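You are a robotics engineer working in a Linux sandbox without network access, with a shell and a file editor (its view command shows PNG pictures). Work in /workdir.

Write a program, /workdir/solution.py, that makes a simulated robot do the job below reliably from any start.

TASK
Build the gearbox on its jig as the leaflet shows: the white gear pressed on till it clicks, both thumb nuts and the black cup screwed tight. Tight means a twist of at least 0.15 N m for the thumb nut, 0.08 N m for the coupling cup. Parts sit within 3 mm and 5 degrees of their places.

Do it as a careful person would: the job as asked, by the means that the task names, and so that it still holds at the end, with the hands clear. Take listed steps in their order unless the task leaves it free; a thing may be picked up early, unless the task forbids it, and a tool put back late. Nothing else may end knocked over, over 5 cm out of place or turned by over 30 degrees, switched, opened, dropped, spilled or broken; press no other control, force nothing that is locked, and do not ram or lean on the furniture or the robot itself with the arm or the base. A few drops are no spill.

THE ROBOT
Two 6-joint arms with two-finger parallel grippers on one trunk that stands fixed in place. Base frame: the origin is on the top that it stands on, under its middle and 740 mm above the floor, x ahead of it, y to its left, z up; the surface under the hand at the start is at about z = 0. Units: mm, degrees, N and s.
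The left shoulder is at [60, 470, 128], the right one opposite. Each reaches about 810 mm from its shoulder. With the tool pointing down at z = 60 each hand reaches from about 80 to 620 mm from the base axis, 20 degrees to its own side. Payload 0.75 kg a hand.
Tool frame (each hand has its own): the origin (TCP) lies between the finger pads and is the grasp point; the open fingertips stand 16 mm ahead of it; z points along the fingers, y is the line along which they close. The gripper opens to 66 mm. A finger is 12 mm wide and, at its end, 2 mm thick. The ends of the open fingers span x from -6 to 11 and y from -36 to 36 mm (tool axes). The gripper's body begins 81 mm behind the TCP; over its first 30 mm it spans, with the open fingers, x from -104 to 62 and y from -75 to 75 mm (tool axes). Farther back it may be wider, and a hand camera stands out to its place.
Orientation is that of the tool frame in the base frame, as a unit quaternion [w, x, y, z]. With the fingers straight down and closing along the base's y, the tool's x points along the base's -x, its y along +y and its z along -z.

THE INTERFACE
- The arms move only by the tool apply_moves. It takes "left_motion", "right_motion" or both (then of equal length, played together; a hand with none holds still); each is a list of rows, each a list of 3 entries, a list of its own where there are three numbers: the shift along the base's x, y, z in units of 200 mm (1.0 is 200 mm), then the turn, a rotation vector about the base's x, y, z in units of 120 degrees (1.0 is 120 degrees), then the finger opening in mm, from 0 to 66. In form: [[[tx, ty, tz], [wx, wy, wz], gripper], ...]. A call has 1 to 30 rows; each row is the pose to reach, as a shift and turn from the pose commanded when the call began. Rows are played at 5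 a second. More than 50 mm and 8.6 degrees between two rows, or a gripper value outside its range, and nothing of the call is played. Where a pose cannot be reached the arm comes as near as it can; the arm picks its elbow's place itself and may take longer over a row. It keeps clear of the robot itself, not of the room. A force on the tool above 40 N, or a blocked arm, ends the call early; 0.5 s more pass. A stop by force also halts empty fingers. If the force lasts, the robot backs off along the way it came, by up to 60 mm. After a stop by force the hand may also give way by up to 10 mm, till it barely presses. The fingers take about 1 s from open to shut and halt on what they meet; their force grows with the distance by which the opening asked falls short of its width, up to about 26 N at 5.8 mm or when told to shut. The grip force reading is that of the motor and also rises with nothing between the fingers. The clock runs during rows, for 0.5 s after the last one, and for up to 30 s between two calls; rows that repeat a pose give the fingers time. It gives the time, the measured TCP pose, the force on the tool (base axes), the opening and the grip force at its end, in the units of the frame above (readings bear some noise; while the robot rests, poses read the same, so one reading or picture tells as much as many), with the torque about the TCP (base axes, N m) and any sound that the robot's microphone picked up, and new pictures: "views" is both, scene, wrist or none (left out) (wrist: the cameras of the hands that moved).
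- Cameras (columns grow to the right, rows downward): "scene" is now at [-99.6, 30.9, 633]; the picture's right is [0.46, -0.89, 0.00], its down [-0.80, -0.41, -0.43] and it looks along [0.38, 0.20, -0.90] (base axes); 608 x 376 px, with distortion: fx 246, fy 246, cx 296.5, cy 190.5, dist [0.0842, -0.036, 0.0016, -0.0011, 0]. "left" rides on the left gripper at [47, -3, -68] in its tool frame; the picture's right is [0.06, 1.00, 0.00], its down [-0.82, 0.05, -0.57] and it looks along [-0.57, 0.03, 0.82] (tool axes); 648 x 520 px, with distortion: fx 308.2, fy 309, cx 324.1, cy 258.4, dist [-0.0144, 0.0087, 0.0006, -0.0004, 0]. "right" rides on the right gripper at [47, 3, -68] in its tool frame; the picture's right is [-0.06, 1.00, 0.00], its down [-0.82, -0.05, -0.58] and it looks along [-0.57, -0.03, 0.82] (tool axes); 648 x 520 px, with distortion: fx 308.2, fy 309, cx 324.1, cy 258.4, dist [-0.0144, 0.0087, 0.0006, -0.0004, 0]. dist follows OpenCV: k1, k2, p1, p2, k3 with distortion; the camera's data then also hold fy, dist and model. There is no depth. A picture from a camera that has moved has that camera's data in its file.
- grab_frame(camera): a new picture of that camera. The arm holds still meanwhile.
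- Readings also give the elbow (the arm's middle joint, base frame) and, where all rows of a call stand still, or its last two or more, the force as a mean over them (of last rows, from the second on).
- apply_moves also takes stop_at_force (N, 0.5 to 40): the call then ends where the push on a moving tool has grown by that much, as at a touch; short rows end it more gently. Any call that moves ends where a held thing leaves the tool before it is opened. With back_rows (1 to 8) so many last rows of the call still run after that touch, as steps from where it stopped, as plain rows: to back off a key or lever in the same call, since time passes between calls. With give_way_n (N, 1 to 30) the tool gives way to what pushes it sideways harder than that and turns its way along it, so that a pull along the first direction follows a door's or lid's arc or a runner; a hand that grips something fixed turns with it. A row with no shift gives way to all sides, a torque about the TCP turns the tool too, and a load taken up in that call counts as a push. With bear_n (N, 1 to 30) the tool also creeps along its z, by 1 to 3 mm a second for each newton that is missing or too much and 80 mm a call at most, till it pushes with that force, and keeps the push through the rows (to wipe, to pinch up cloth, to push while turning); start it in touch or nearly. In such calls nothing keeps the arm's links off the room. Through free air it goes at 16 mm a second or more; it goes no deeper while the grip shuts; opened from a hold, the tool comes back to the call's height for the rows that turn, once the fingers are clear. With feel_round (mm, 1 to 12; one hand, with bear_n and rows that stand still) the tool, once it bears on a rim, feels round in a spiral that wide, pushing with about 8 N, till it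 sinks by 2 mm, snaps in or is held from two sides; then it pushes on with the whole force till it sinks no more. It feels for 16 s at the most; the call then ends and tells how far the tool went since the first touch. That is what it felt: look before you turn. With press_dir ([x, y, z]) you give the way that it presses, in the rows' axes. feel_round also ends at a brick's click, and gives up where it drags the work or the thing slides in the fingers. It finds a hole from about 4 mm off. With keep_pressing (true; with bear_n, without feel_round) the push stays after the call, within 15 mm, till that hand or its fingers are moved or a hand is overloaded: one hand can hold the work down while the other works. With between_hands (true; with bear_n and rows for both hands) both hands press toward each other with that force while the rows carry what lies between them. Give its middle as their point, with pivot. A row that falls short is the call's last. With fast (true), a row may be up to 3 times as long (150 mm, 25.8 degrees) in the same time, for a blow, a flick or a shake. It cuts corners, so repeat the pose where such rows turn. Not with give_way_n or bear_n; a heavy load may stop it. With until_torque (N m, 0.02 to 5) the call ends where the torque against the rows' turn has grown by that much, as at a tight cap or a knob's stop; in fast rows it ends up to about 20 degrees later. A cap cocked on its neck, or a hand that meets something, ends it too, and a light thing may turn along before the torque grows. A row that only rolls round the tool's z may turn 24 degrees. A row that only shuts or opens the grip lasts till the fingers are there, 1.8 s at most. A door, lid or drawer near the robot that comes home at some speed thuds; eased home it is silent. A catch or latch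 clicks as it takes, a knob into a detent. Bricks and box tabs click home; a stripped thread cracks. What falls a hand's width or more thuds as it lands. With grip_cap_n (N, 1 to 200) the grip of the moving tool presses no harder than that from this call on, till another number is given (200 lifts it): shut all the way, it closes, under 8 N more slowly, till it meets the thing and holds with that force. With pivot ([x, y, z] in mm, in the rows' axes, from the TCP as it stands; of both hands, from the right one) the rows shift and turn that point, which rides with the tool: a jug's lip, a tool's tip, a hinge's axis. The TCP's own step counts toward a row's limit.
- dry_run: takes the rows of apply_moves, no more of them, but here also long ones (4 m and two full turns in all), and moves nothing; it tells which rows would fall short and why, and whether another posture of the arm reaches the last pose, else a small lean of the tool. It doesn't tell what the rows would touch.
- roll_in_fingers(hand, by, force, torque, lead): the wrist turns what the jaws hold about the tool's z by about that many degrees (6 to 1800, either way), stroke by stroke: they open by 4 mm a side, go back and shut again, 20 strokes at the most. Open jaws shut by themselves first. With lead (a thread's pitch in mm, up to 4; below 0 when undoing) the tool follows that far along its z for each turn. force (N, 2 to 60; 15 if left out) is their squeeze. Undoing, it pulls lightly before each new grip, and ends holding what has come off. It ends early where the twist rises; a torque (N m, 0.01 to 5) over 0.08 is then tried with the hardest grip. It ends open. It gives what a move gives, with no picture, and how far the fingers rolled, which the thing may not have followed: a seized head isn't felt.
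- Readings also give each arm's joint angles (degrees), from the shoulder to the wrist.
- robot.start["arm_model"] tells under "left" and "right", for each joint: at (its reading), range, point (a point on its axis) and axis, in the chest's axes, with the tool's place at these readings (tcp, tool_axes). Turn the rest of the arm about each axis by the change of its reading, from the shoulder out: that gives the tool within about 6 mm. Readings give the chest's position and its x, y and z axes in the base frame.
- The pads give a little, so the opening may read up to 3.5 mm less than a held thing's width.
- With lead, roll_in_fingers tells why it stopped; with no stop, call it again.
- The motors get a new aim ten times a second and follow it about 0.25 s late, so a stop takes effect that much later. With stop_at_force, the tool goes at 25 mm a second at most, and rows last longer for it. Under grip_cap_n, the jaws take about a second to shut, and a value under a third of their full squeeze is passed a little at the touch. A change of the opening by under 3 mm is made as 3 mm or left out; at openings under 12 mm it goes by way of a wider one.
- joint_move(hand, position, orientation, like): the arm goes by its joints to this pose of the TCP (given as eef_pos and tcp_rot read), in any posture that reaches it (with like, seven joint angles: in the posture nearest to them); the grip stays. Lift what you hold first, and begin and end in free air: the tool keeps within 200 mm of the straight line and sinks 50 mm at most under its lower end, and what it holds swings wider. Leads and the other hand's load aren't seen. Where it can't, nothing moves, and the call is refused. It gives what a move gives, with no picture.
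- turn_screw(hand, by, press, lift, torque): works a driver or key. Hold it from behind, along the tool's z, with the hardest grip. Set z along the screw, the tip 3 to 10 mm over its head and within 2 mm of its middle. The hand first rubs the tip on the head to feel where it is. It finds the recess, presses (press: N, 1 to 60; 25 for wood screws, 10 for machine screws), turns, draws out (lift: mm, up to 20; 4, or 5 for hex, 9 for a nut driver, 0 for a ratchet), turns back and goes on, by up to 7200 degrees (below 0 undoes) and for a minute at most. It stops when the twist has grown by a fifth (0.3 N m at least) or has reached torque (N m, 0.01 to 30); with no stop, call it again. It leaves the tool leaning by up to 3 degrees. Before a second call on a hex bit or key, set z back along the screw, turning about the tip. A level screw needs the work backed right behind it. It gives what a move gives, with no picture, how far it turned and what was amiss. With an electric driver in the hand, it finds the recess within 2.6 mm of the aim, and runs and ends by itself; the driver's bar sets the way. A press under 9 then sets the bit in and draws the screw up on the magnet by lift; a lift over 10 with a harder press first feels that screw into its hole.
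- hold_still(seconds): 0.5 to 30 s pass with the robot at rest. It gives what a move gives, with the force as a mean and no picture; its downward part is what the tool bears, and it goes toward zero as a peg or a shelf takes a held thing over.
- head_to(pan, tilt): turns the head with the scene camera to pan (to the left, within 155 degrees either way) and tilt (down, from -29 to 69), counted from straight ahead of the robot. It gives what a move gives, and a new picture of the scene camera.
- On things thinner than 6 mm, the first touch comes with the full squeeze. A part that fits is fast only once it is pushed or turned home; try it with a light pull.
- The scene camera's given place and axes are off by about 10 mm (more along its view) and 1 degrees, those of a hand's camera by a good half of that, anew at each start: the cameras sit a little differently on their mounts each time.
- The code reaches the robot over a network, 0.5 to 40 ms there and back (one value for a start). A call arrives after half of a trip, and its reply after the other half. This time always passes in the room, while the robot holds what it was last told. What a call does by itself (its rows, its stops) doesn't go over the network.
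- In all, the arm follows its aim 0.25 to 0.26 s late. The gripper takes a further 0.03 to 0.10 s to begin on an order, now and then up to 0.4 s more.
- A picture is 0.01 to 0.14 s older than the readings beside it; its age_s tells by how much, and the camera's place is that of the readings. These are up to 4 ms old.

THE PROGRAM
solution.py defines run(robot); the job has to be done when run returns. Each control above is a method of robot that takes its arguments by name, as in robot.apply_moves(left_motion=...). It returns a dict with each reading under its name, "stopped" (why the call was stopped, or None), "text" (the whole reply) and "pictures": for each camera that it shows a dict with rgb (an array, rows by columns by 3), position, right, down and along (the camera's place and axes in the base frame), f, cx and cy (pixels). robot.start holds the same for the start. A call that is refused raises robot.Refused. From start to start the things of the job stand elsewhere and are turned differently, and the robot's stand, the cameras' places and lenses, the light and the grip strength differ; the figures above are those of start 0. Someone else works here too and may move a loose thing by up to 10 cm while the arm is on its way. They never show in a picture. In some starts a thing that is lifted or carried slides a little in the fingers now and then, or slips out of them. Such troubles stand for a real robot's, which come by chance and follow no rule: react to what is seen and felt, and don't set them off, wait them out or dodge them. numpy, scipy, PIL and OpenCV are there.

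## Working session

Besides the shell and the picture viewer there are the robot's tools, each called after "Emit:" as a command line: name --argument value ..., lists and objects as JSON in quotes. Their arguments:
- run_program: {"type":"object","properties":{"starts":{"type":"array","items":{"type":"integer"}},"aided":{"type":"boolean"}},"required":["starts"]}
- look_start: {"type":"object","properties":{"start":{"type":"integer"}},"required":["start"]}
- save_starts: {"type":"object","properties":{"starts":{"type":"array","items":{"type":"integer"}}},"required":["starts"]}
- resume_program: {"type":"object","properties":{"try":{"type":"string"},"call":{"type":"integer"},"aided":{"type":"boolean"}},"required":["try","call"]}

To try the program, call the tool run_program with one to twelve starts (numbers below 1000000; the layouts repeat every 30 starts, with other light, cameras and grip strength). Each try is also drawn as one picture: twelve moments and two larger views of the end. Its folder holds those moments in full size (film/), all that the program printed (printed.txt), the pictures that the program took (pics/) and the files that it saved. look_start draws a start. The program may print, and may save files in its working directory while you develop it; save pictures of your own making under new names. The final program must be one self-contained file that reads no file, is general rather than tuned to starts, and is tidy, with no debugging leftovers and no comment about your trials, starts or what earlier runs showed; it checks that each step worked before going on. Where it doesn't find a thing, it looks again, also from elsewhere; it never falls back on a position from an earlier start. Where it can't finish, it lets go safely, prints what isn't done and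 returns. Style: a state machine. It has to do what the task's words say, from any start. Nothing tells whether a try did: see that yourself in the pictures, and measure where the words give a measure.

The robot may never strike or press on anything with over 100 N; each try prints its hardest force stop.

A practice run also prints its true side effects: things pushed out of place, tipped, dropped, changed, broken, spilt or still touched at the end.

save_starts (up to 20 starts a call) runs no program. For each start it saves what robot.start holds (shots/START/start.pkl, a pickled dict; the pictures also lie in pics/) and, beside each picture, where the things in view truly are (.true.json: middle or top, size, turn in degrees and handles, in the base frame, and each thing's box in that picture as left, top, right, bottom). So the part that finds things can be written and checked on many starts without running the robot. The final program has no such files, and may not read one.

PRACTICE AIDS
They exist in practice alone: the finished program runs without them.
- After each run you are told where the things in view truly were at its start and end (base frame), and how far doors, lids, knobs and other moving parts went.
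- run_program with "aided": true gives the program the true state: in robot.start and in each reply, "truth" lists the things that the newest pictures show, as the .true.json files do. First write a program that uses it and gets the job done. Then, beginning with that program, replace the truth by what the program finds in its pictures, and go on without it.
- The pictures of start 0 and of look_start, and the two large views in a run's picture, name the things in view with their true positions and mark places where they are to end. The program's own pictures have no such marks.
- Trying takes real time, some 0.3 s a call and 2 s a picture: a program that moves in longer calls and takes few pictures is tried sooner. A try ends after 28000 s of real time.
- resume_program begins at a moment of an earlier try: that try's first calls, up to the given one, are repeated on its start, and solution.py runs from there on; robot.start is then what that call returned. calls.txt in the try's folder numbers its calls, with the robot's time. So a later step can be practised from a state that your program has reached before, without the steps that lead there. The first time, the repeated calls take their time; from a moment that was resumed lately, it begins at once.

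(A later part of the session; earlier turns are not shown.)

```bash
cd /workdir && cat src/40_arm.py src/50_plan.py
```

```text
# ---------------------------------------------------------------- the arms

SHOULDERS = {"left": np.array([60.0, 470.0, 128.0]), "right": np.array([60.0, -470.0, 128.0])}
JOINT_AXES = np.eye(3)[[2, 1, 1, 2, 1, 2]]
LINKS = np.array([(0, 0, 0), (59.55, 0, 300), (0, 0, 200), (0, 0, 100), (0, 0, 199.75), (0, 0, 0)])
MIRRORED = JOINT_AXES[:, 2] > 0
FRICTION = np.array([0.15, 0.5, 0.38, 0.2, 0.25, 0.2])
TREMOR = np.array([0.25, 0.8, -0.7, 0.35, 0.45, 0.6])
STIFFNESS = np.array([0.75, 4.6, 4.0, 0.18, 0.65, 0.18])
WRIST_GIVE = 0.8
TORQUE_DOUBT = 0.1
OPEN = 66.0


def forward(side, joints):
    rotation, position = np.eye(3), SHOULDERS[side]
    for axis, link, angle in zip(JOINT_AXES, LINKS, joints):
        rotation = rotation @ turn(axis * angle)
        position = position + rotation @ link
    return pose(position, rotation)


def wrist_offset(side, tool):
    return tool[:3, 3] - LINKS[4, 2] * tool[:3, 2] - SHOULDERS[side]


def backward(side, tool):
    """Joint angles for a tool pose, with the elbow up."""
    wrist = wrist_offset(side, tool)
    upper, fore, span = norm(LINKS[1]), LINKS[2, 2] + LINKS[3, 2], norm(wrist)
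    crook = np.arctan2(LINKS[1, 0], LINKS[1, 2])
    at_shoulder = np.arccos(np.clip((upper**2 + span**2 - fore**2) / (2 * upper * span), -1, 1))
    at_elbow = np.arccos(np.clip((upper**2 + fore**2 - span**2) / (2 * upper * fore), -1, 1))
    shoulder, elbow = np.degrees([np.arctan2(norm(wrist[:2]), wrist[2]) - at_shoulder - crook,
                                  np.pi - at_elbow + crook])
    forearm = turn(heading(wrist) * UP) @ turn((0, shoulder + elbow, 0))
    hand = Rotation.from_matrix(forearm.T @ tool[:3, :3]).as_euler("ZYZ", degrees=True)
    return np.array([heading(wrist), shoulder, elbow, *hand])


def finer_joints(side, tool, angles):
    """The joint angles that best fit both rounded readings, of the tool and of the joints."""
    angles = np.delete(angles, 2) * np.where(MIRRORED & (side == "left"), -1, 1)

    def misses(joints):
        return np.r_[gap_between(tool, forward(side, joints)), joints - angles]
    miss, slopes = jacobian(misses, angles)
    return angles - np.linalg.lstsq(slopes, miss, rcond=None)[0]


def sag(joints):
    """How far each joint rests beyond its command under the arm's weight."""
    upper, fore = np.sin(np.radians([joints[1] + 11, joints[1] + joints[2]]))
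    return np.array([0, 0.55 * upper + 0.3 * fore, 0.85 * fore, 0, 0, 0])


class Setback(Exception):
    """Something went otherwise than planned."""


class Arm:
    """One arm. Poses are true ones: the readings are corrected by what its camera has seen."""

    def __init__(self, robot, side):
        self.robot, self.side = robot, side
        self.base, self.offsets, self.heard, self.bearing_down = np.eye(4), np.zeros(6), "", False
        self.read(robot.start)
        self.command = self.joints - sag(self.joints)
        self.opening = OPEN
        picture = robot.start["pictures"][side]
        axes = np.column_stack([picture[name] for name in ("right", "down", "along")])
        camera = pose(picture["position"], Rotation.from_matrix(axes).as_matrix())
        self.mount = self.given_mount = inverse(forward(side, self.joints)) @ camera

    def read(self, reply):
        self.reply = reply
        w, x, y, z = reply[self.side + "_tcp_rot"]
        tool = pose(reply[self.side + "_eef_pos"], Rotation.from_quat([x, y, z, w]).as_matrix())
        self.joints = finer_joints(self.side, tool, reply[self.side + "_joint angles"])
        self.gap = reply[self.side + "_finger_gap"]
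        self.torque = -tool[:3, 2] @ reply[self.side + "_moment"]
        self.heard += reply.get("heard") or ""
        self.force = np.array(reply[self.side + "_wrist_force"])  #DBG

    def tool_at(self, joints):
        return self.base @ forward(self.side, joints + self.offsets)

    def joints_for(self, tool):
        return backward(self.side, inverse(self.base) @ tool) - self.offsets

    @property
    def tool(self):
        return self.tool_at(self.joints)

    def reaches(self, tool):
        joints = self.joints_for(tool)
        return (norm(wrist_offset(self.side, inverse(self.base) @ tool)) < 592
                and joints[1] < 67 and joints[2] < 172 and abs(joints[3]) < 100
                and 15 < joints[4] < 122 and abs(joints[5]) < 168)

    def play(self, commands, opening=None, **options):
        """Sends joint commands as rows of tool poses."""
        self.opening = self.opening if opening is None else opening
        start = forward(self.side, self.command)
        rows = []
        for command in commands:
            tool = forward(self.side, command)
            rows.append([((tool[:3, 3] - start[:3, 3]) / 200).tolist(),
                         (turn_vector(tool[:3, :3] @ start[:3, :3].T) / 120).tolist(),
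                         float(self.opening)])
        self.read(self.robot.apply_moves(**{self.side + "_motion": rows}, **options))
        stopped = self.reply["stopped"]
        astray = stopped or "bear_n" in options or "out of reach" in self.reply["text"]
        self.command = self.joints - sag(self.joints) if astray else np.array(commands[-1])
        record(self)  #DBG
        if stopped and "torque grew" not in stopped:
            raise Setback(stopped)

    def stance(self, tool):
        """A pose as bearing and distance from the shoulder, height, yaw and lean."""
        offset = tool[:3, 3] - SHOULDERS[self.side]
        lean = swing(-UP, tool[:3, 2])
        joints = self.joints_for(tool)
        near = joints[0] - joints[5] - joints[3] * np.cos(np.radians(joints[4]))
        yaw = near + wrap(heading(-turn(-lean) @ tool[:3, 0]) - near)
        return np.array([heading(offset), norm(offset[:2]), offset[2], yaw, *lean])

    def way(self, start, end, step):
        """Poses from start to end, in an arc round the shoulder and within the wrist's range."""
        first, last = self.stance(start), self.stance(end)
        count = max(norm(end[:3, 3] - start[:3, 3]) / step, norm((last - first)[3:]) / 7.5, 1)
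        stances = np.linspace(first, last, int(np.ceil(count)) + 1)[1:]
        return [pose(SHOULDERS[self.side] + s[1] * direction(s[0]) + s[2] * UP,
                     pointing_down(s[3], s[4:])) for s in stances]

    def move(self, *goals, step=35.0, opening=None, rest=0):
        """Goes through these poses, leading each joint by its sag and friction."""
        commands, tool, joints = [self.command], self.tool, self.joints
        lead = (self.command - joints + sag(joints)).clip(-FRICTION, FRICTION)
        for goal in goals:
            for tool in self.way(tool, goal, step):
                previous, joints = joints, self.joints_for(tool)
                lead = (lead + 8 * (joints - previous) * FRICTION).clip(-FRICTION, FRICTION)
                commands += self.within_limits(commands[-1], joints - sag(joints) + lead)
        last, end = commands[-2:]
        commands[-1:] = [last + share * (end - last) for share in (0.6, 0.88, 1)]
        commands = commands[1:] + commands[-1:] * rest
        for first in range(0, len(commands), 22):
            self.play(commands[first:first + 22], opening)

    def within_limits(self, start, end):
        """The commands after start up to end, each no farther than a row may go."""
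        change = inverse(forward(self.side, start)) @ forward(self.side, end)
        count = int(max(norm(change[:3, 3]) / 48, norm(turn_vector(change[:3, :3])) / 8.3)) + 1
        return list(np.linspace(start, end, count + 1)[1:])

    def settle(self, goal, within=1.0, point=(0, 0, TIP), twist=1.0, tries=8):
        """Comes to the goal with a dying tremor, which leaves the joints clear of their friction."""
        wanted, self.bearing_down = self.joints_for(goal), False
        centre = wanted - sag(wanted)
        tremor = [centre + TREMOR * size for size in (1, 1, -0.8, -0.8, 0.6, 0.6, -0.4, 0)]
        for attempt in range(tries):
            self.play(self.within_limits(self.command, tremor[0]) + tremor[1:])
            self.command = centre + (0.5 if attempt else 0.8) * (self.joints - wanted)
            miss = apply(self.tool, point) - apply(goal, point)
            if max(norm(miss[:2]), abs(miss[2])) < within and abs(gap_between(goal, self.tool)[5]) < twist:
                return True
        return False

    def yielding(self, joints, force, point):
        """How far the joints give way when a point of the tool bears down with this force."""
        slopes = jacobian(lambda q: apply(self.tool_at(q), point), joints)[1]
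        return -force * np.degrees(slopes[2]) / 1000 / STIFFNESS

    def bear(self, goal, force, point=(0, 0, TIP), rows=8, tremor=1.0):
        """Goes toward the goal and bears down there, trembling so that nothing sticks."""
        wanted = self.joints_for(goal)
        end = wanted - sag(wanted) + self.yielding(wanted, force, point)
        ramp = [*np.linspace(self.command, end, rows + 1)[1:], end, end, end]
        sizes = [1] * rows + [0.8, 0.4, 0]
        self.play([command + (FRICTION + 0.2) * tremor * size * (-1) ** k
                   for k, (command, size) in enumerate(zip(ramp, sizes))])

    def dip(self, depth):
        """Lowers the tool with the shoulder alone, so that it keeps its aim."""
        angle = np.degrees(depth / norm((self.tool[:3, 3] - SHOULDERS[self.side])[:2]))
        commands = np.tile(self.command, (int(1.2 * depth) + 2, 1))
        commands[:, 1] = (self.joints - sag(self.joints) + FRICTION)[1] + np.linspace(0, angle, len(commands))
        self.play(commands)

    def scribble(self, aim, point, reach, rows):
        """Rubs a point of the tool round the aim in widening loops while it bears down lightly."""
        wanted = self.joints_for(shifted(self.tool, (*(aim - apply(self.tool, point))[:2], 0)))
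        slopes = jacobian(lambda joints: apply(self.tool_at(joints), point), wanted)[1]
        outward = direction(wanted[0]) @ slopes
        wrist = 3 if abs(outward[3]) > abs(outward[4]) else 4
        centre = wanted - sag(wanted)
        if not self.bearing_down:
            centre[4] += WRIST_GIVE * np.cos(np.radians(wanted[3]))
        size = reach * np.linspace(0.1, 1.7, rows).clip(0, 1)
        phase = np.arange(rows) * 2 * np.pi / 5.3
        loops = np.tile(centre, (rows, 1))
        loops[:, 0] += np.sin(phase) * ((size + 0.8) / norm(slopes[:, 0]) + FRICTION[0])
        loops[:, wrist] += np.cos(phase) * ((size + 0.3) / abs(outward[wrist]) + FRICTION[wrist])
        loops[:, 5] += np.sin(0.62 * phase) * (0.25 * size + FRICTION[5])
        self.play([centre, centre, *loops, centre], bear_n=1, press_dir=[0, 0, -1])
        self.bearing_down = True

    def twist(self, angle, pitch=0.0, fast=False, **options):
        """Turns the tool round the line between its pads, following a thread of this pitch."""
        pivot, lead = pose((PAD_X, 0, 0)), self.command - self.joints
        angles = np.linspace(0, angle, int(abs(angle) / (23 if fast else 8.2)) + 2)[1:31]
        tools = [self.tool @ pivot @ flat_pose(0, 0, angle, pitch * angle / 360) @ inverse(pivot)
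                 for angle in angles]
        self.play([self.joints_for(tool) + lead for tool in tools], fast=fast, **options)

    def tighten(self, torque, steps):
        """Twists on in small steps, and tells whether what it grips withstands this torque."""
        for _ in range(steps):
            before = self.torque
            self.twist(3)
            TORQUES.append((self.joints[5], self.torque))  #DBG
            if min(before, self.torque) > torque + TORQUE_DOUBT:
                return True
        return False

    def grip(self, opening, force=200):
        self.play([self.command], opening, grip_cap_n=force)

    def look(self):
        self.play([self.command], views="wrist")
        VIEWS.append(dict(side=self.side, pic=self.reply["pictures"][self.side], q=self.joints, gap=self.gap, truth=self.reply.get("truth"), call=len(LOG), tag=TAG[0], cal=(self.base, self.offsets, self.mount)))  #DBG
        return View(self, self.reply["pictures"][self.side], self.joints, self.gap)


class Calibration:
    """Finds an arm's joint offsets, its camera's mount and the jig's pose from pictures."""

    SPREAD = np.array([2.5] * 5 + [5.0] * 3 + [0.5] * 3 + [100.0, 100.0, 20.0])

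    def __init__(self, arm, jig):
        self.arm, self.first_jig, self.jig = arm, jig, jig
        self.x = np.zeros(14)
        self.sights, self.fingers = [], None

    def unpack(self, x):
        return (np.array([0, *x[:5]]), nudged(self.arm.given_mount)(x[5:11]),
                self.first_jig @ flat_pose(*x[11:]))

    def add_fingers(self, views):
        """Fits the open fingers, which stand still in the picture while all else changes."""
        rgb = np.median([view.rgb for view in views], axis=0).astype(np.uint8)
        blend = View(self.arm, {**views[0].picture, "rgb": rgb}, views[0].joints, views[0].gap)
        blend.fingers = []
        camera, mounted, span = blend.camera, nudged(self.arm.given_mount), np.arange(-13, 13.1, 1.0)
        fit = Fit([blend], lambda eye: finger_outline(blend.gap), lambda x: camera @ inverse(mounted(x)),
                  self.SPREAD[5:11], (9, 6, 4, 2.5, 1.5), grid(span, span, span))
        if fit.support > 0.7:
            self.fingers = fit
            self.x[5:11] = fit.x
            self.solve()
        return fit.support > 0.7

    def add_jig(self, view):
        """Uses this view if the jig is clearly seen in it."""
        fit = fit_jig(view, self.jig, 6 if len(self.sights) > 3 else 24)
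        if fit.support < 0.55 or fit.share < 0.4:
            return False
        self.add_sight(fit)
        return True

    def add_sight(self, fit):
        self.sights.append(fit)
        self.solve()

    def misses(self, x):
        offsets, mount, jig = self.unpack(x)
        seen = [(fit, inverse(forward(self.arm.side, fit.views[0].joints + offsets) @ mount) @ jig)
                for fit in self.sights]
        if self.fingers:
            seen.append((self.fingers, inverse(mount)))
        return np.concatenate([
            ((fit.views[0].pixels(apply(frame, fit.matches[0])) - fit.matches[1]) * fit.matches[2]).sum(1)
            for fit, frame in seen])

    def solve(self):
        prior = np.diag(1 / self.SPREAD**2)
        for width in (100, 100, 3, 1, 1):
            misses, slopes = jacobian(self.misses, self.x)
            weighted = slopes.T * (0.3 / (1 + (misses / width) ** 2))
            self.x = self.x - np.linalg.solve(weighted @ slopes + prior, weighted @ misses + prior @ self.x)
        self.arm.offsets, self.arm.mount, self.jig = self.unpack(self.x)
# ---------------------------------------------------------------- planning

ROBOT_BODIES = [(pose(), [cylinder(48, 0, 90), cylinder(35, 0, 650)]),
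                *((pose((*shoulder[:2], 0)), [cylinder(100, 0, 12), cylinder(66, 0, 190)])
                  for shoulder in SHOULDERS.values())]
STAND_SOLIDS = [box((-20, 20), (-100, 22), (0, 14))]
STEEPEST = 40


def hand_points(gap):
    """Points on the outside of the fingers, the camera and the gripper's body, in the tool's frame."""
    tip, root = grid((-1, 4.5, 10), (0, 2), [TIP]), grid((-29, -2, 25), (6, 36), [-60])
    finger = np.linspace(tip, root, 20).reshape(-1, 3) + (0, gap / 2, 0)
    return np.vstack([finger, finger * (1, -1, 1), grid((-35, 0, 30), np.arange(-75, 76, 15), (-81, -111)),
                      grid((40, 62), (-21, 0, 21), (-62, -100)), grid((-105, -70), (-21, 0, 21), (-96, -116))])


def back_wall(foot):
    """The leaflets lean back along the far side of the bench."""
    return pose((foot, 0, 0)), [Solid(np.vstack([grid((0, 400), (-999, 999), [0]), grid((135, 400), (-999, 999), [270])]))]


def pitched(yaw, pitch):
    """Tool axes that are leaned about the line along which the fingers close."""
    return pointing_down(yaw, lean_toward(yaw, pitch))


def slant_of(held):
    """The angle between the fingers and the axis of a part, given its pose in the tool's frame."""
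    return 180 - tilt_of(held)


def grasp_axes(part):
    """The tool axes with which the fingers would close level and square on a part."""
    if part.kind is BRIDGE:
        yaws, pitches = heading(part.pose[:3, 1]) + np.array([0, 180]), range(-30, 31, 5)
    elif not upright(part.pose):
        yaws, pitches = heading(part.pose[:3, 2]) + np.array([0, 180]), range(-48, 49, 3)
    else:
        yaws, pitches = range(0, 360, 15), range(-40, 41, 10)
    return [pitched(yaw, pitch) for yaw in yaws for pitch in pitches]


def grasp_pose(part, axes):
    kind = part.kind
    depth = min(8.0, (kind.height - kind.tips_at) / 2)
    tool = pose(apply(part.pose, (kind.tips_at + depth) * UP) - axes @ (PAD_X, 0, TIP - depth), axes)
    floor = apply(part.pose, kind.corners)[:, 2].min() + min(kind.tips_at - 0.5, 2.8)
    return shifted(tool, UP * max(0.0, floor - apply(tool, hand_points(kind.width)[:6])[:, 2].min()))


def carrying(kind, held, target, yaw):
    """The tool pose that brings a held part to a target; a round part leaves the yaw free."""
    if kind is BRIDGE:
        return target @ inverse(held)
    axes = pointing_down(yaw)
    axes = turn(swing(axes @ held[:3, 2], target[:3, 2])) @ axes
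    return pose(target[:3, 3] - axes @ held[:3, 3], axes)


def viewpoint(arm, target, axes, distance):
    """The tool pose from which the camera sees the target ahead of the fingers."""
    return pose(target - axes @ (arm.mount[:3, 3] + distance * np.array([-0.25, 0, 0.97])), axes)


def awkwardness(arm, tool, gap, bodies):
    """A cost for a tool pose that grows as the room round the hand shrinks and the joints near their ends."""
    if not (arm.reaches(tool) and arm.reaches(shifted(tool, 35 * UP))):
        return np.inf
    points = apply(tool, hand_points(gap))
    room = distances(points, bodies).min()
    if room < 0.5 or points[240:, 2].min() < 8:
        return np.inf
    return 2 * max(0.0, 8 - room) + 0.2 * max(0.0, 20 - room) + abs(arm.joints_for(tool)[5]) / 100


def cheapest(options, trouble):
    """The option with the least cost, from (cost, option) pairs."""
    cost, option = min(options, key=lambda pair: pair[0], default=(np.inf, None))
    if cost == np.inf:
        raise Setback(trouble)
    return option
```

```bash
cd /workdir && sed -n 1,300p src/60_job.py
```

```text
# ---------------------------------------------------------------- the job

class Step:
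    """A part and its seat on the jig.

    Each gate is a height over the seat at which the part meets a hole or a pin, with the height
    under which it has surely gone through. A threaded part has a pitch and a torque.
    """

    def __init__(self, name, kind, y, z, gates, pitch=0.0, torque=0.0):
        self.name, self.kind, self.seat = name, kind, pose((0, y, z))
        self.gates, self.pitch, self.torque = gates, pitch, torque


STEPS = [
    Step("lower output bearing", BEARING, OUTPUT_Y, 16, [(4, 2.7)]),
    Step("lower input bearing", BEARING, INPUT_Y, 16, [(4, 2.7)]),
    Step("output shaft", OUTPUT_SHAFT, OUTPUT_Y, 13, [(11, 2.4)]),
    Step("input shaft", INPUT_SHAFT, INPUT_Y, 13, [(12.5, 2.4)]),
    Step("bridge", BRIDGE, np.mean(POSTS_Y), 46, [(43, 39), (22.3, 13)]),
    Step("first thumb nut", NUT, POSTS_Y[0], 54, [(14.3, 10)], pitch=1.0, torque=0.15),
    Step("second thumb nut", NUT, POSTS_Y[1], 54, [(14.3, 10)], pitch=1.0, torque=0.15),
    Step("upper output bearing", BEARING, OUTPUT_Y, 54, [(16, 11), (4, 2.7)]),
    Step("upper input bearing", BEARING, INPUT_Y, 54, [(35, 31), (19, 14), (4, 2.7)]),
    Step("spacer", SPACER, INPUT_Y, 62, [(27, 23), (11, 5)]),
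    Step("white gear", GEAR, INPUT_Y, 70, [(19, 7)]),
    Step("black cup", CUP, INPUT_Y, 79, [(10, 7.5)], pitch=1.25, torque=0.08),
]
BENCH = ((0, 620), (-320, 700))
PARKED = {"left": pose((300, 540, 260), pointing_down(-30)),
          "right": pose((330, -470, 260), pointing_down(30))}
# Views of the bench: place, yaw and pitch of the tool.
BENCH_VIEWS = {
    "left": [((380, 470, 280), 70, 0), ((430, 530, 280), 0, -10), ((400, 330, 280), 0, -10),
             ((400, 140, 250), -35, 0), ((330, 190, 300), -90, 0), ((210, 150, 280), -130, 0),
             ((240, 370, 280), -170, 0), ((350, 610, 300), -90, -5), ((330, 400, 310), -90, 0)],
    "right": [((420, -310, 290), 45, 0), ((330, -330, 280), 90, 0), ((190, -240, 280), 130, 0),
              ((290, -110, 280), 90, 10), ((400, -180, 250), 45, 0), ((300, -130, 280), -50, -5)]}
# Views of the jig: the tool's yaw, the bearing and size of its lean, and the least distance.
JIG_VIEWS = {
    "left": [(-170, 0, 0, 215), (-130, -100, 16, 225), (-90, -40, -13, 240), (-90, -90, 8, 200),
             (-40, -85, -14, 215), (0, -30, 16, 210), (40, 40, -5, 220)],
    "right": [(70, 70, 28, 400), (130, 95, 42, 320), (10, 45, 42, 320), (-40, 80, 45, 260),
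              (-70, 85, 42, 240)]}


class Job:
    """The state machine. Each state is a method that returns the next, or None at the end."""

    def __init__(self, robot):
        self.robot = robot
        self.left, self.right = Arm(robot, "left"), Arm(robot, "right")
        self.arm = self.right
        self.jig, self.surveyed = None, False
        self.steps, self.loose, self.fitted, self.stands = list(STEPS), [], [], []
        self.part, self.held, self.fastened = None, None, False
        self.visits, self.tried = Counter(), []

    def run(self):
        state = self.survey
        while state and self.visits[state] < 12:
            self.visits[state] += 1
            note(self, state)  #DBG
            try:
                state = state()
            except (Setback, self.robot.Refused) as setback:
                print(f"{self.step.name}: {setback}")
                say("SETBACK", setback)  #DBG
                state = self.recover
        self.finish()

    # ---- what is known

    @property
    def step(self):
        return self.steps[0]

    @property
    def seat(self):
        return self.jig @ self.step.seat

    def things(self):
        """Everything on the bench but the part that is being worked on."""
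        return [(self.jig, JIG_SOLIDS), *self.stands,
                *(part.body for part in self.fitted + self.loose if part is not self.part)]

    def obstacles(self, spot):
        """What a hand at this spot has to keep clear of."""
        near = [body for body in self.things() if norm(body[0][:2, 3] - spot[:2]) < 260]
        return [*near, *ROBOT_BODIES, back_wall(max(self.jig[0, 3] + 155, spot[0] + 22))]

    def at_hand(self, kind):
        return [part for part in self.loose if part.kind is kind]

    def take_stock(self, views, area):
        """Replaces what is known of the loose parts in an area by what these views show."""
        hiding = [(self.jig, JIG_SOLIDS), *(part.body for part in self.fitted), *ROBOT_BODIES]
        self.loose = [part for part in self.loose if not inside(area, part.spot)
                      or len(nearest_views(part.spot, views, hiding)) < 4]
        for kind, needed in Counter(step.kind for step in self.steps).items():
            missing = needed - len(self.at_hand(kind))
            if missing:
                self.loose += find_parts(kind, missing, views, area, hiding, self.loose + self.fitted,
                                         thorough=self.surveyed and kind is self.step.kind)
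        self.stands = self.stands or [(pose((*part.spot[:2], 0), self.jig[:3, :3]), STAND_SOLIDS)
                                      for part in self.at_hand(INPUT_SHAFT)]
        for part in self.loose: say(" have", *versus(self, part))  #DBG

    def look_at_jig(self):
        """A view whose pose is corrected by where it shows the jig."""
        view, part = self.arm.look(), self.part
        bodies = [other.body for other in self.fitted]
        bodies.append(part.body if self.held is None else (view.tool @ self.held, part.kind.solids))
        spread, reaches = np.array([0.7, 0.7, 0.4, 0.15, 0.15, 0.2]), (3, 2, 1.5)
        if self.arm is self.right:
            spread, reaches = 4 * spread, (6, 4, *reaches)
        fit = Fit([view], jig_outline, nudged(self.jig), spread, reaches, None, JIG_SOLIDS, bodies)
        if fit.support > 0.45:
            view.correction = self.jig @ inverse(fit.pose)
        say(" jig", fit.x, fit.support, fit.share)  #DBG
        return view

    def check_hold(self, view):
        """Makes sure that the part is between the fingers and sees how it lies there."""
        kind = self.part.kind
        if not kind.fills(self.arm.gap):
            raise Setback(f"the fingers stand at {self.arm.gap} mm")
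        fit = fit_held(view, kind, self.held)
        say(" held", self.arm.gap, gap_between(self.held, inverse(view.tool) @ fit.pose)[:5].round(1), fit.support, *versus(self, Part(kind, fit.pose))); keep(fit)  #DBG
        if fit.support > LIKELY:
            self.held = inverse(view.tool) @ fit.pose

    # ---- moving about

    def use(self, arm):
        """Lets this arm have the bench."""
        if arm is not self.arm:
            self.travel(PARKED[self.arm.side])
            self.arm = arm

    def travel(self, goal, opening=None):
        """Goes to the goal over everything on the way, and no higher with a part in hand."""
        arm = self.arm
        points, bodies = hand_points(arm.opening), [] if self.jig is None else self.things()
        if self.held is not None:
            points = np.vstack([hand_points(arm.gap), apply(self.held, self.part.kind.corners)])
        elif self.part:
            bodies.append(self.part.body)

        def clear(tool, least_lift):
            outside = apply(tool, points)
            lift = (skyline(outside, bodies, 25) + 18 - outside[:, 2]).max()
            return shifted(tool, max(lift, least_lift) * UP)

        way = arm.way(arm.tool, goal, 25)
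        lifted = [clear(tool, 0 if self.held is None else -60) for tool in way[:-1]]
        arm.move(clear(arm.tool, 0), *lifted, clear(goal, 0), goal, opening=opening)

    def look_from(self, tool):
        self.travel(tool, OPEN)
        return self.arm.look()

    def look_over_bench(self, arm, turned):
        self.use(arm)
        tools = [pose(place, pitched(yaw + turned, pitch))
                 for place, yaw, pitch in BENCH_VIEWS[arm.side]]
        return [self.look_from(tool) for tool in tools if arm.reaches(tool)]

    def look_round(self, spot, turned):
        """Views of a spot from four sides, by the nearer arm."""
        arm = min((self.left, self.right),
                  key=lambda arm: norm(spot - SHOULDERS[arm.side]) - 100 * (arm is self.arm))
        self.use(arm)
        bearing, obstacles, views = heading(spot - SHOULDERS[arm.side]), self.obstacles(spot), []
        for yaw in bearing + turned + np.array([-135, -45, 45, 135]):
            for lean in (0, 15, -15, 30, -30):
                tool = viewpoint(arm, spot, pointing_down(yaw, lean_toward(bearing, lean)), 270)
                if awkwardness(arm, tool, OPEN, obstacles) < 5:
                    views.append(self.look_from(tool))
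                    break
        return views

    def calibrate(self, views):
        """Finds the errors of the arm in use from more views of the jig; gives the jig's pose."""
        arm, first = self.arm, find_jig(views)
        if first is None:
            raise Setback("the jig isn't in view")
        calibration = Calibration(arm, flat_pose(*first.pose[:2, 3], heading(first.pose[:3, 0])))
        calibration.add_fingers(views)
        calibration.add_sight(first)
        for yaw, bearing, lean, least in JIG_VIEWS[arm.side]:
            axes = pointing_down(yaw, lean_toward(bearing, lean))
            for distance in range(least, 500, 20):
                tool = viewpoint(arm, apply(calibration.jig, BASE_TOP * UP), axes, distance)
                if arm.reaches(tool):
                    views.append(self.look_from(tool))
                    calibration.add_jig(views[-1])
                    break
        calibration.add_fingers(views)
        say(" cal", len(calibration.sights), calibration.fingers is not None, np.median(abs(calibration.misses(calibration.x))), calibration.x)  #DBG
        if len(calibration.sights) < 4:
            raise Setback("the jig isn't seen clearly")
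        return calibration.jig

    # ---- taking and leaving

    def poised(self, grasp, margin):
        """The grasp drawn back until the fingertips are that far from the part."""
        nearest = apply(inverse(grasp) @ self.part.pose, self.part.kind.corners)[:, 2].min()
        return grasp @ pose((nearest - TIP - margin) * UP)

    def grasps(self, part):
        """Costs and (part, arm, tool axes, opening) of the ways to take a part."""
        self.part, kind = part, part.kind
        obstacles = [*self.obstacles(part.spot), part.body]
        for axes in grasp_axes(part):
            tool = grasp_pose(part, axes)
            held = inverse(tool) @ part.pose
            slant, end_on = slant_of(held), kind is INPUT_SHAFT and held[0, 2] > 0.1
            for arm in (self.left, self.right):
                detour = 15 * (arm is self.right or slant > kind.slant)
                detour += 0.15 * slant + max(0.0, slant - STEEPEST) + 16 * end_on
                detour += sum(3 + 6 * (norm(axes - other) < 0.6)
                              for user, other in self.tried[:-1] if user is arm)
                for opening in (kind.width + 16, kind.width + 8):
                    cost = awkwardness(arm, tool, opening, obstacles) + detour
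                    yield cost, (part, arm, axes, opening)

    def look_closely(self):
        """Tells whether the part is where it was, and places it more exactly."""
        view, part = self.arm.look(), self.part
        turned = 6 if part.kind is BRIDGE or not upright(part.pose) else 0.1
        fits = [fit_part([view], part.kind, part.pose @ flat_pose(0, 0, spin), (8, 8, 4),
                         (0.5, 0.5, turned), bodies=self.things())
                for spin in ((0, 180) if part.kind is BRIDGE else [0])]
        fit = max(fits, key=lambda fit: fit.support + 0.08 * (fit is fits[0]))
        say(" close", [(f.x[:6].round(1), round(f.support, 2)) for f in fits], *versus(self, Part(part.kind, fit.pose))); keep(fit)  #DBG
        if fit.support > LIKELY:
            part.pose = fit.pose
        return fit.support > LIKELY

    def grasp(self, axes, opening):
        """Closes the fingers on the part, coming from just above it."""
        arm, part = self.arm, self.part
        grasp = grasp_pose(part, axes)
        above = self.poised(grasp, 5)
        arm.move(above, opening=opening, rest=2)
        arm.settle(above, 2.0, tries=3)
        if norm(above[:3, 3] - grasp[:3, 3]) > 12:
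            arm.move(grasp @ pose(-3 * UP), step=8)
        arm.settle(grasp, 0.9, tries=6)
        if norm(gap_between(grasp, arm.tool)[:3]) > 3.5:
            raise Setback("the fingers don't get down beside the part")
        say(" grasp", gap_between(grasp, arm.tool)[:3])  #DBG
        arm.grip(0)
        self.held = squared(inverse(arm.tool) @ part.pose)
        self.loose.remove(part)

    def let_go(self):
        arm = self.arm
        self.part.pose, self.held = arm.tool @ self.held, None
        arm.grip(self.part.kind.width + 8)
        arm.move(self.poised(arm.tool, 8), step=8)

    def seating(self):
        """Costs and yaws of the ways for the left hand to fit the part as it is held."""
        kind, obstacles = self.step.kind, self.obstacles(self.seat[:3, 3])
        for yaw in range(-180, 180, 30):
            tool = carrying(kind, self.held, shifted(self.seat, 5 * UP), yaw)
            yield awkwardness(self.left, tool, kind.width + 8, obstacles) - tool[1, 0], yaw

    def carry_on(self):
        """The state for the part in hand: to its seat if it fits as it is held."""
        fits = (self.arm is self.left and slant_of(self.held) < self.step.kind.slant + 5
                and self.visits[self.fit] < 5 * (1 + self.visits[self.set_down])
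                and min(self.seating())[0] < np.inf)
        return self.fit if fits else self.set_down

    def hold_gear(self):
        """Keeps the input shaft from turning, with the right hand on the white gear."""
        arm, gear = self.right, apply(self.seat, -4.5 * UP)
        stretch = (gear - apply(arm.base, SHOULDERS["right"]))[:2]

        def toward(short, pitch=70):
            """The hand comes from the side as far as its reach allows, to keep the wrist bent."""
            bearing = heading(stretch) + np.interp(norm(stretch) - short, (720, 800), (20, 4))
            axes = pointing_down(bearing + 180, lean_toward(bearing, pitch))
            return pose(gear - short * direction(bearing) - axes @ (4, 0, TIP), axes)

        self.travel(shifted(self.left.tool, (0, 60, 40)))
        self.arm = arm
        try:
            self.travel(shifted(toward(80, 60), 90 * UP), OPEN)
            arm.move(shifted(toward(40), 25 * UP), step=10)
            gear = apply(inverse(self.look_at_jig().correction), gear)
            arm.settle(shifted(toward(25), 3 * UP), 2, tries=3)
            short = next((mm for mm in range(16) if arm.joints_for(toward(mm))[1] < 69.5), 16)
            goal = toward(short)
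            arm.move(goal, step=4, rest=2)
            say(" reach", gap_between(goal, arm.tool)[:3])  #DBG
```

```bash
cd /workdir && sed -n 300,600p src/60_job.py
```

```text
            say(" reach", gap_between(goal, arm.tool)[:3])  #DBG
            arm.move(shifted(goal, (goal - arm.tool)[2, 3] * UP), rest=2)
            arm.grip(0, 15)
            say(" hold", short, gap_between(goal, arm.tool)[:3], arm.joints, arm.gap)  #DBG
        finally:
            self.arm = self.left
        if not GEAR.width - 3 - short < arm.gap < GEAR.width + 3:
            raise Setback("the right hand has missed the gear")

    def free_gear(self):
        arm = self.right
        if self.arm is self.left and norm(arm.tool[:3, 3] - self.jig[:3, 3]) < 250:
            arm.grip(OPEN)
            back = arm.tool @ pose(-35 * UP)
            arm.move(shifted(back, 10 * UP), step=10)
            arm.move(shifted(back @ pose(-40 * UP), 70 * UP), PARKED["right"])

    # ---- the states

    def survey(self):
        """Measures both arms against the jig and finds the parts."""
        self.right.base = np.eye(4)
        seen = []
        for arm in (self.left, self.right):
            views = self.look_over_bench(arm, 10 * (self.visits[self.survey] - 1))
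            jig = self.calibrate(views)
            self.jig = jig if arm is self.left else self.jig
            arm.base = self.jig @ inverse(jig)
            seen += views
        self.use(self.left)
        self.take_stock(seen, BENCH)
        self.surveyed = True
        return self.pick

    def search(self):
        """Looks round the spot where the part was last, and then over the whole bench."""
        turned = (0, 20, -20)[(self.visits[self.search] - 1) % 3]
        if self.part:
            self.loose = [part for part in self.loose if part is not self.part]
            spot = self.part.spot * (1, 1, 0)
            views = self.look_round(spot, turned)
            self.part = None
            if views:
                self.take_stock(views, [(value - 160, value + 160) for value in spot[:2]])
        if not self.at_hand(self.step.kind):
            self.visits["bench"] += 1
            if self.visits["bench"] > 3:
                print(f"{self.step.name}: not found")
                return None
            views = self.look_over_bench(self.right, turned) + self.look_over_bench(self.left, turned)
            self.take_stock(views + self.look_round(self.jig[:3, 3], turned), BENCH)
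        return self.pick

    def pick(self):
        """Takes a part for this step after a close look; one that lies on something goes first."""
        parts = self.at_hand(self.step.kind)
        if not parts:
            return self.search
        highest = max(part.spot[2] for part in parts)
        options = [(cost + 60 * max(0.0, SURE - part.support), grasp) for part in parts
                   if part.spot[2] > highest - 3 for cost, grasp in self.grasps(part)]
        self.part, arm, axes, opening = cheapest(options, "no hand gets at the part")
        self.tried.append((arm, axes))
        self.use(arm)
        say(" plan", arm.side, arm.stance(grasp_pose(self.part, axes)).round(), opening, *versus(self, self.part))  #DBG
        self.travel(self.poised(grasp_pose(self.part, axes), 25), OPEN)
        if not self.look_closely():
            print(f"{self.step.name}: the part isn't where it was")
            return self.search
        self.grasp(min(grasp_axes(self.part), key=lambda other: norm(other - axes)), opening)
        arm.move(shifted(arm.tool, 20 * UP), step=8)
        self.check_hold(arm.look())
        return self.carry_on()

    def set_down(self):
        """Lays the held part on a free spot, as upright as it can, for the left hand to take."""
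        arm, kind, held = self.arm, self.part.kind, self.held
        spots = grid(np.arange(170, 400, 15), np.arange(-60, 500, 15), [6])
        room = distances(spots, self.things() + ROBOT_BODIES).clip(None, kind.radius + 45)
        strain = sum(abs(norm(spots - SHOULDERS[side], axis=1) - 400).clip(120)
                     for side in (arm.side, "left"))
        merit = room - 0.5 * strain - 0.05 * norm(spots - arm.tool[:3, 3], axis=1)
        pitch = min(range(-STEEPEST, STEEPEST + 1),
                    key=lambda pitch: tilt_of(pitched(0, pitch) @ held[:3, :3]))
        edges = np.linspace(kind.corners, np.roll(kind.corners, 2, 0), 9).reshape(-1, 3)
        outside = np.vstack([apply(held, kind.corners), hand_points(kind.width)])
        options = []
        for rank, spot in enumerate(spots[np.argsort(-merit)[:12]]):
            obstacles = self.obstacles(spot)
            for yaw in range(0, 360, 15):
                tool = pose(spot, pitched(yaw, pitch))
                tool = shifted(tool, (0.7 - apply(tool, outside)[:, 2].min()) * UP)
                crowding = max(0.0, 25 - distances(apply(tool @ held, edges), obstacles).min())
                cost = awkwardness(arm, tool, kind.width + 16, obstacles)
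                options.append((cost + 0.5 * crowding + 0.2 * rank, tool))
        tool = cheapest(options, "there is no room to lay the part down")
        say(" down", arm.stance(tool), tool[:3, 3], tilt_of(tool @ held))  #DBG
        self.travel(shifted(tool, 8 * UP))
        arm.settle(shifted(tool, 4 * UP), 1.5, tries=3)
        arm.dip(apply(arm.tool, TIP * UP)[2] - apply(tool, TIP * UP)[2])
        self.let_go()
        if not upright(self.part.pose):
            return self.search
        self.part.pose = kind.resting(self.part.spot, heading(self.part.pose[:3, 0]))
        self.loose.append(self.part)
        return self.pick

    def fit(self):
        """Carries the part over its seat, feels it through each gate and lets go."""
        arm, step, seat = self.left, self.step, self.seat
        yaw = cheapest(self.seating(), "the hand doesn't get at the seat")
        widening = 0.4 * min(self.visits[self.fit] - 1, 3)

        def over(height):
            return carrying(step.kind, self.held, shifted(seat, height * UP), yaw)

        def height():
            return (arm.tool @ self.held - seat)[2, 3]

        def feel(reach, rows):
            arm.scribble(seat[:3, 3], self.held[:3, 3], reach, rows)
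            say(" scr ", gap_between(seat, arm.tool @ self.held)[:3], arm.force)  #DBG
            if step.kind in (INPUT_SHAFT, OUTPUT_SHAFT):
                self.check_hold(arm.look())
                if tilt_of(arm.tool @ self.held) > 7:
                    raise Setback("the shaft has swung in the fingers")

        self.travel(over(step.gates[0][0] + 10))
        arm.settle(over(step.gates[0][0] + 7), 2.0, tries=3)
        view = self.look_at_jig()
        self.check_hold(view)
        if tilt_of(view.tool @ self.held) > 8:
            return self.carry_on()
        seat = inverse(view.correction) @ seat
        for entry, through in step.gates:
            if height() > entry + 2:
                twist = 0.3 if step.kind is BRIDGE else 2
                arm.settle(over(entry + 2.5), 0.7, self.held[:3, 3], twist, tries=5)
                say(" over", entry, gap_between(seat, arm.tool @ self.held)[:3])  #DBG
                arm.dip(3.5)
                say(" dip ", gap_between(seat, arm.tool @ self.held)[:3], arm.force)  #DBG
            for reach in (1.0, 1.6, 2.2, 2.8):
                if height() > max(through, entry - 3):
                    feel(reach + widening, 20)
            for reach in (0, 0, 0.8, 1.4):
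                if through < height() < entry - 3:
                    feel(reach, 12)
            if height() > max(through + 1, entry - 6):
                raise Setback("the part doesn't go down")
        self.let_go()
        return self.check

    def check(self):
        """Sees from two sides whether the part sits in its place."""
        arm, step, seat, kind = self.left, self.step, self.seat, self.step.kind
        axes = pointing_down(arm.stance(arm.tool)[3])
        arm.move(pose(seat[:3, 3] + (kind.height + 60) * UP, axes), opening=OPEN)
        views = [self.look_at_jig()]
        self.travel(viewpoint(arm, seat[:3, 3], pitched(-20, 20), 175))
        views.append(self.look_at_jig())
        fit = best_of(fit_part(views, kind, shifted(seat, lift * UP), (2, 2, 3), (5, 5, 0.5),
                               bodies=self.things())
                      for lift in np.arange(0, step.gates[0][0] + 2, 2.5))
        offset, tilt = (fit.pose - seat)[:3, 3], tilt_of(fit.pose)
        aside, high = norm(offset[:2]), offset[2]
        say(" check", offset, tilt, fit.support, *versus(self, Part(kind, fit.pose))); keep(fit)  #DBG
        if fit.support < 0.57:
            print(f"{step.name}: the part isn't at its seat")
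            return self.search
        self.part.pose = fit.pose
        in_line = aside < 2 and tilt < 9 and high < step.gates[-1][1] + 2
        home = in_line and high < 1.4 and (tilt < 3 or kind not in (BEARING, BRIDGE))
        if home and (self.fastened or not (step.pitch or kind is GEAR)):
            return self.advance
        if in_line and step.pitch:
            return self.screw
        if in_line and kind in (GEAR, BEARING) and (self.fastened or self.visits["presses"] < 2):
            return self.press
        print(f"{step.name}: {high:.1f} mm high, {aside:.1f} mm aside, {tilt:.0f} degrees askew")
        self.visits["presses"] = 0
        self.loose.append(self.part)
        return self.pick

    def advance(self):
        """Counts the step as done."""
        self.fitted.append(Part(self.step.kind, self.seat))
        self.steps.pop(0)
        self.part, self.fastened, self.left.heard = None, False, ""
        self.visits, self.tried = Counter(), []
        return self.pick if self.steps else None

    def press(self):
        """Pushes the part home with the fingertips: a bearing lightly, the gear till it clicks."""
        arm, kind, tips = self.left, self.step.kind, (4, 0, TIP)

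        def over(height):
            axes = pointing_down(-90)
            return pose(apply(self.seat, (kind.height + height) * UP) - axes @ tips, axes)

        self.visits["presses"] += 1
        self.travel(over(14), 20)
        arm.settle(over(6), 0.8, tips, 3)
        for force in (8, 14, 20, 24, 28, 32) if kind is GEAR else (5, 10):
            if "snap" not in arm.heard:
                arm.bear(over(1.5), force, tips)
                say(" press", force, gap_between(over(0), arm.tool), arm.force, arm.heard)  #DBG
        arm.bear(over(3), 0, tips, rows=3)
        arm.move(over(25), step=10)
        self.fastened = "snap" in arm.heard
        return self.check

    def screw(self):
        """Turns the part down its thread, stroke by stroke, till it withstands the torque."""
        arm, step, kind = self.left, self.step, self.step.kind
        height = self.part.pose[2, 3] - self.seat[2, 3]
        axes = pointing_down(heading(self.seat[:3, 3] - SHOULDERS["left"]) + 155)

        def wound_back(height):
            tips = apply(self.seat, (max(height, 0) + kind.tips_at) * UP)
            return pose(tips - axes @ (PAD_X, 0, TIP), axes)

        if kind is CUP:
            self.hold_gear()
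        self.travel(wound_back(height + kind.height), kind.width + 12)
        arm.settle(wound_back(height + kind.height), 2, twist=5, tries=3)
        self.fastened, resisted = False, False
        for _ in range(16):
            arm.settle(wound_back(height), 1.4, twist=5, tries=4)
            arm.grip(0, 20 if kind is CUP and not resisted else 200)
            if not kind.fills(arm.gap):
                raise Setback("the fingers have missed the part")
            near = resisted or height < 1.6 * step.pitch
            firm = near and arm.tighten(step.torque, 8 if resisted else 4)
            self.fastened, resisted = firm and resisted, firm
            if near: say(" proof", firm, torques())  #DBG
            if not firm:
                start = arm.joints[5]  #DBG
                arm.twist(140 - arm.joints[5], step.pitch, not near, until_torque=1.4 * step.torque)
                height -= step.pitch * (arm.joints[5] + 155) / 360
                resisted = bool(arm.reply["stopped"])
                say(" stroke", arm.joints[5] - start, height, arm.gap, apply(inverse(self.seat) @ arm.tool, (PAD_X, 0, TIP)), arm.torque, arm.force, resisted, arm.heard, arm.reply["right_finger_gap"])  #DBG
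                if resisted:
                    arm.tighten(step.torque, 8)
                    say(" tight", torques())  #DBG
            arm.grip(kind.width + 7)
            if self.fastened:
                break
            arm.twist(-155 - arm.joints[5], fast=True)
        arm.move(shifted(arm.tool, 45 * UP), step=8)
        self.free_gear()
        return self.check

    def recover(self):
        """Backs off after a setback and goes on from what is still in hand."""
        arm = self.arm
        if self.held is not None and not self.part.kind.fills(arm.gap):
            self.part.pose, self.held = self.part.kind.resting(arm.tool[:3, 3]), None
        if self.held is None:
            arm.grip(min(max(arm.opening, arm.gap + 8), OPEN))
        arm.move(shifted(arm.tool, 30 * UP), step=8)
        if not self.surveyed:
            return self.survey
        if self.held is not None:
            return self.carry_on()
        self.free_gear()
        at_seat = (arm is self.left and self.part and self.part not in self.loose
                   and norm((self.part.pose - self.seat)[:2, 3]) < 15)
        return self.check if at_seat else self.search

    def finish(self):
        """Lays down what is still held, takes the hands clear and tells what is left."""
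        endings = [self.set_down] * (self.held is not None) + [self.free_gear] * self.surveyed
        for ending in [*endings, lambda: self.travel(PARKED[self.arm.side])]:
            try:
                ending()
            except (Setback, self.robot.Refused) as setback:
                print(setback)
        left = ", ".join(step.name for step in self.steps)
        print(f"Not done: {left}" if left else "The gearbox is built.")


def run(robot):
    return debug(robot)  #DBG
    Job(robot).run()
```

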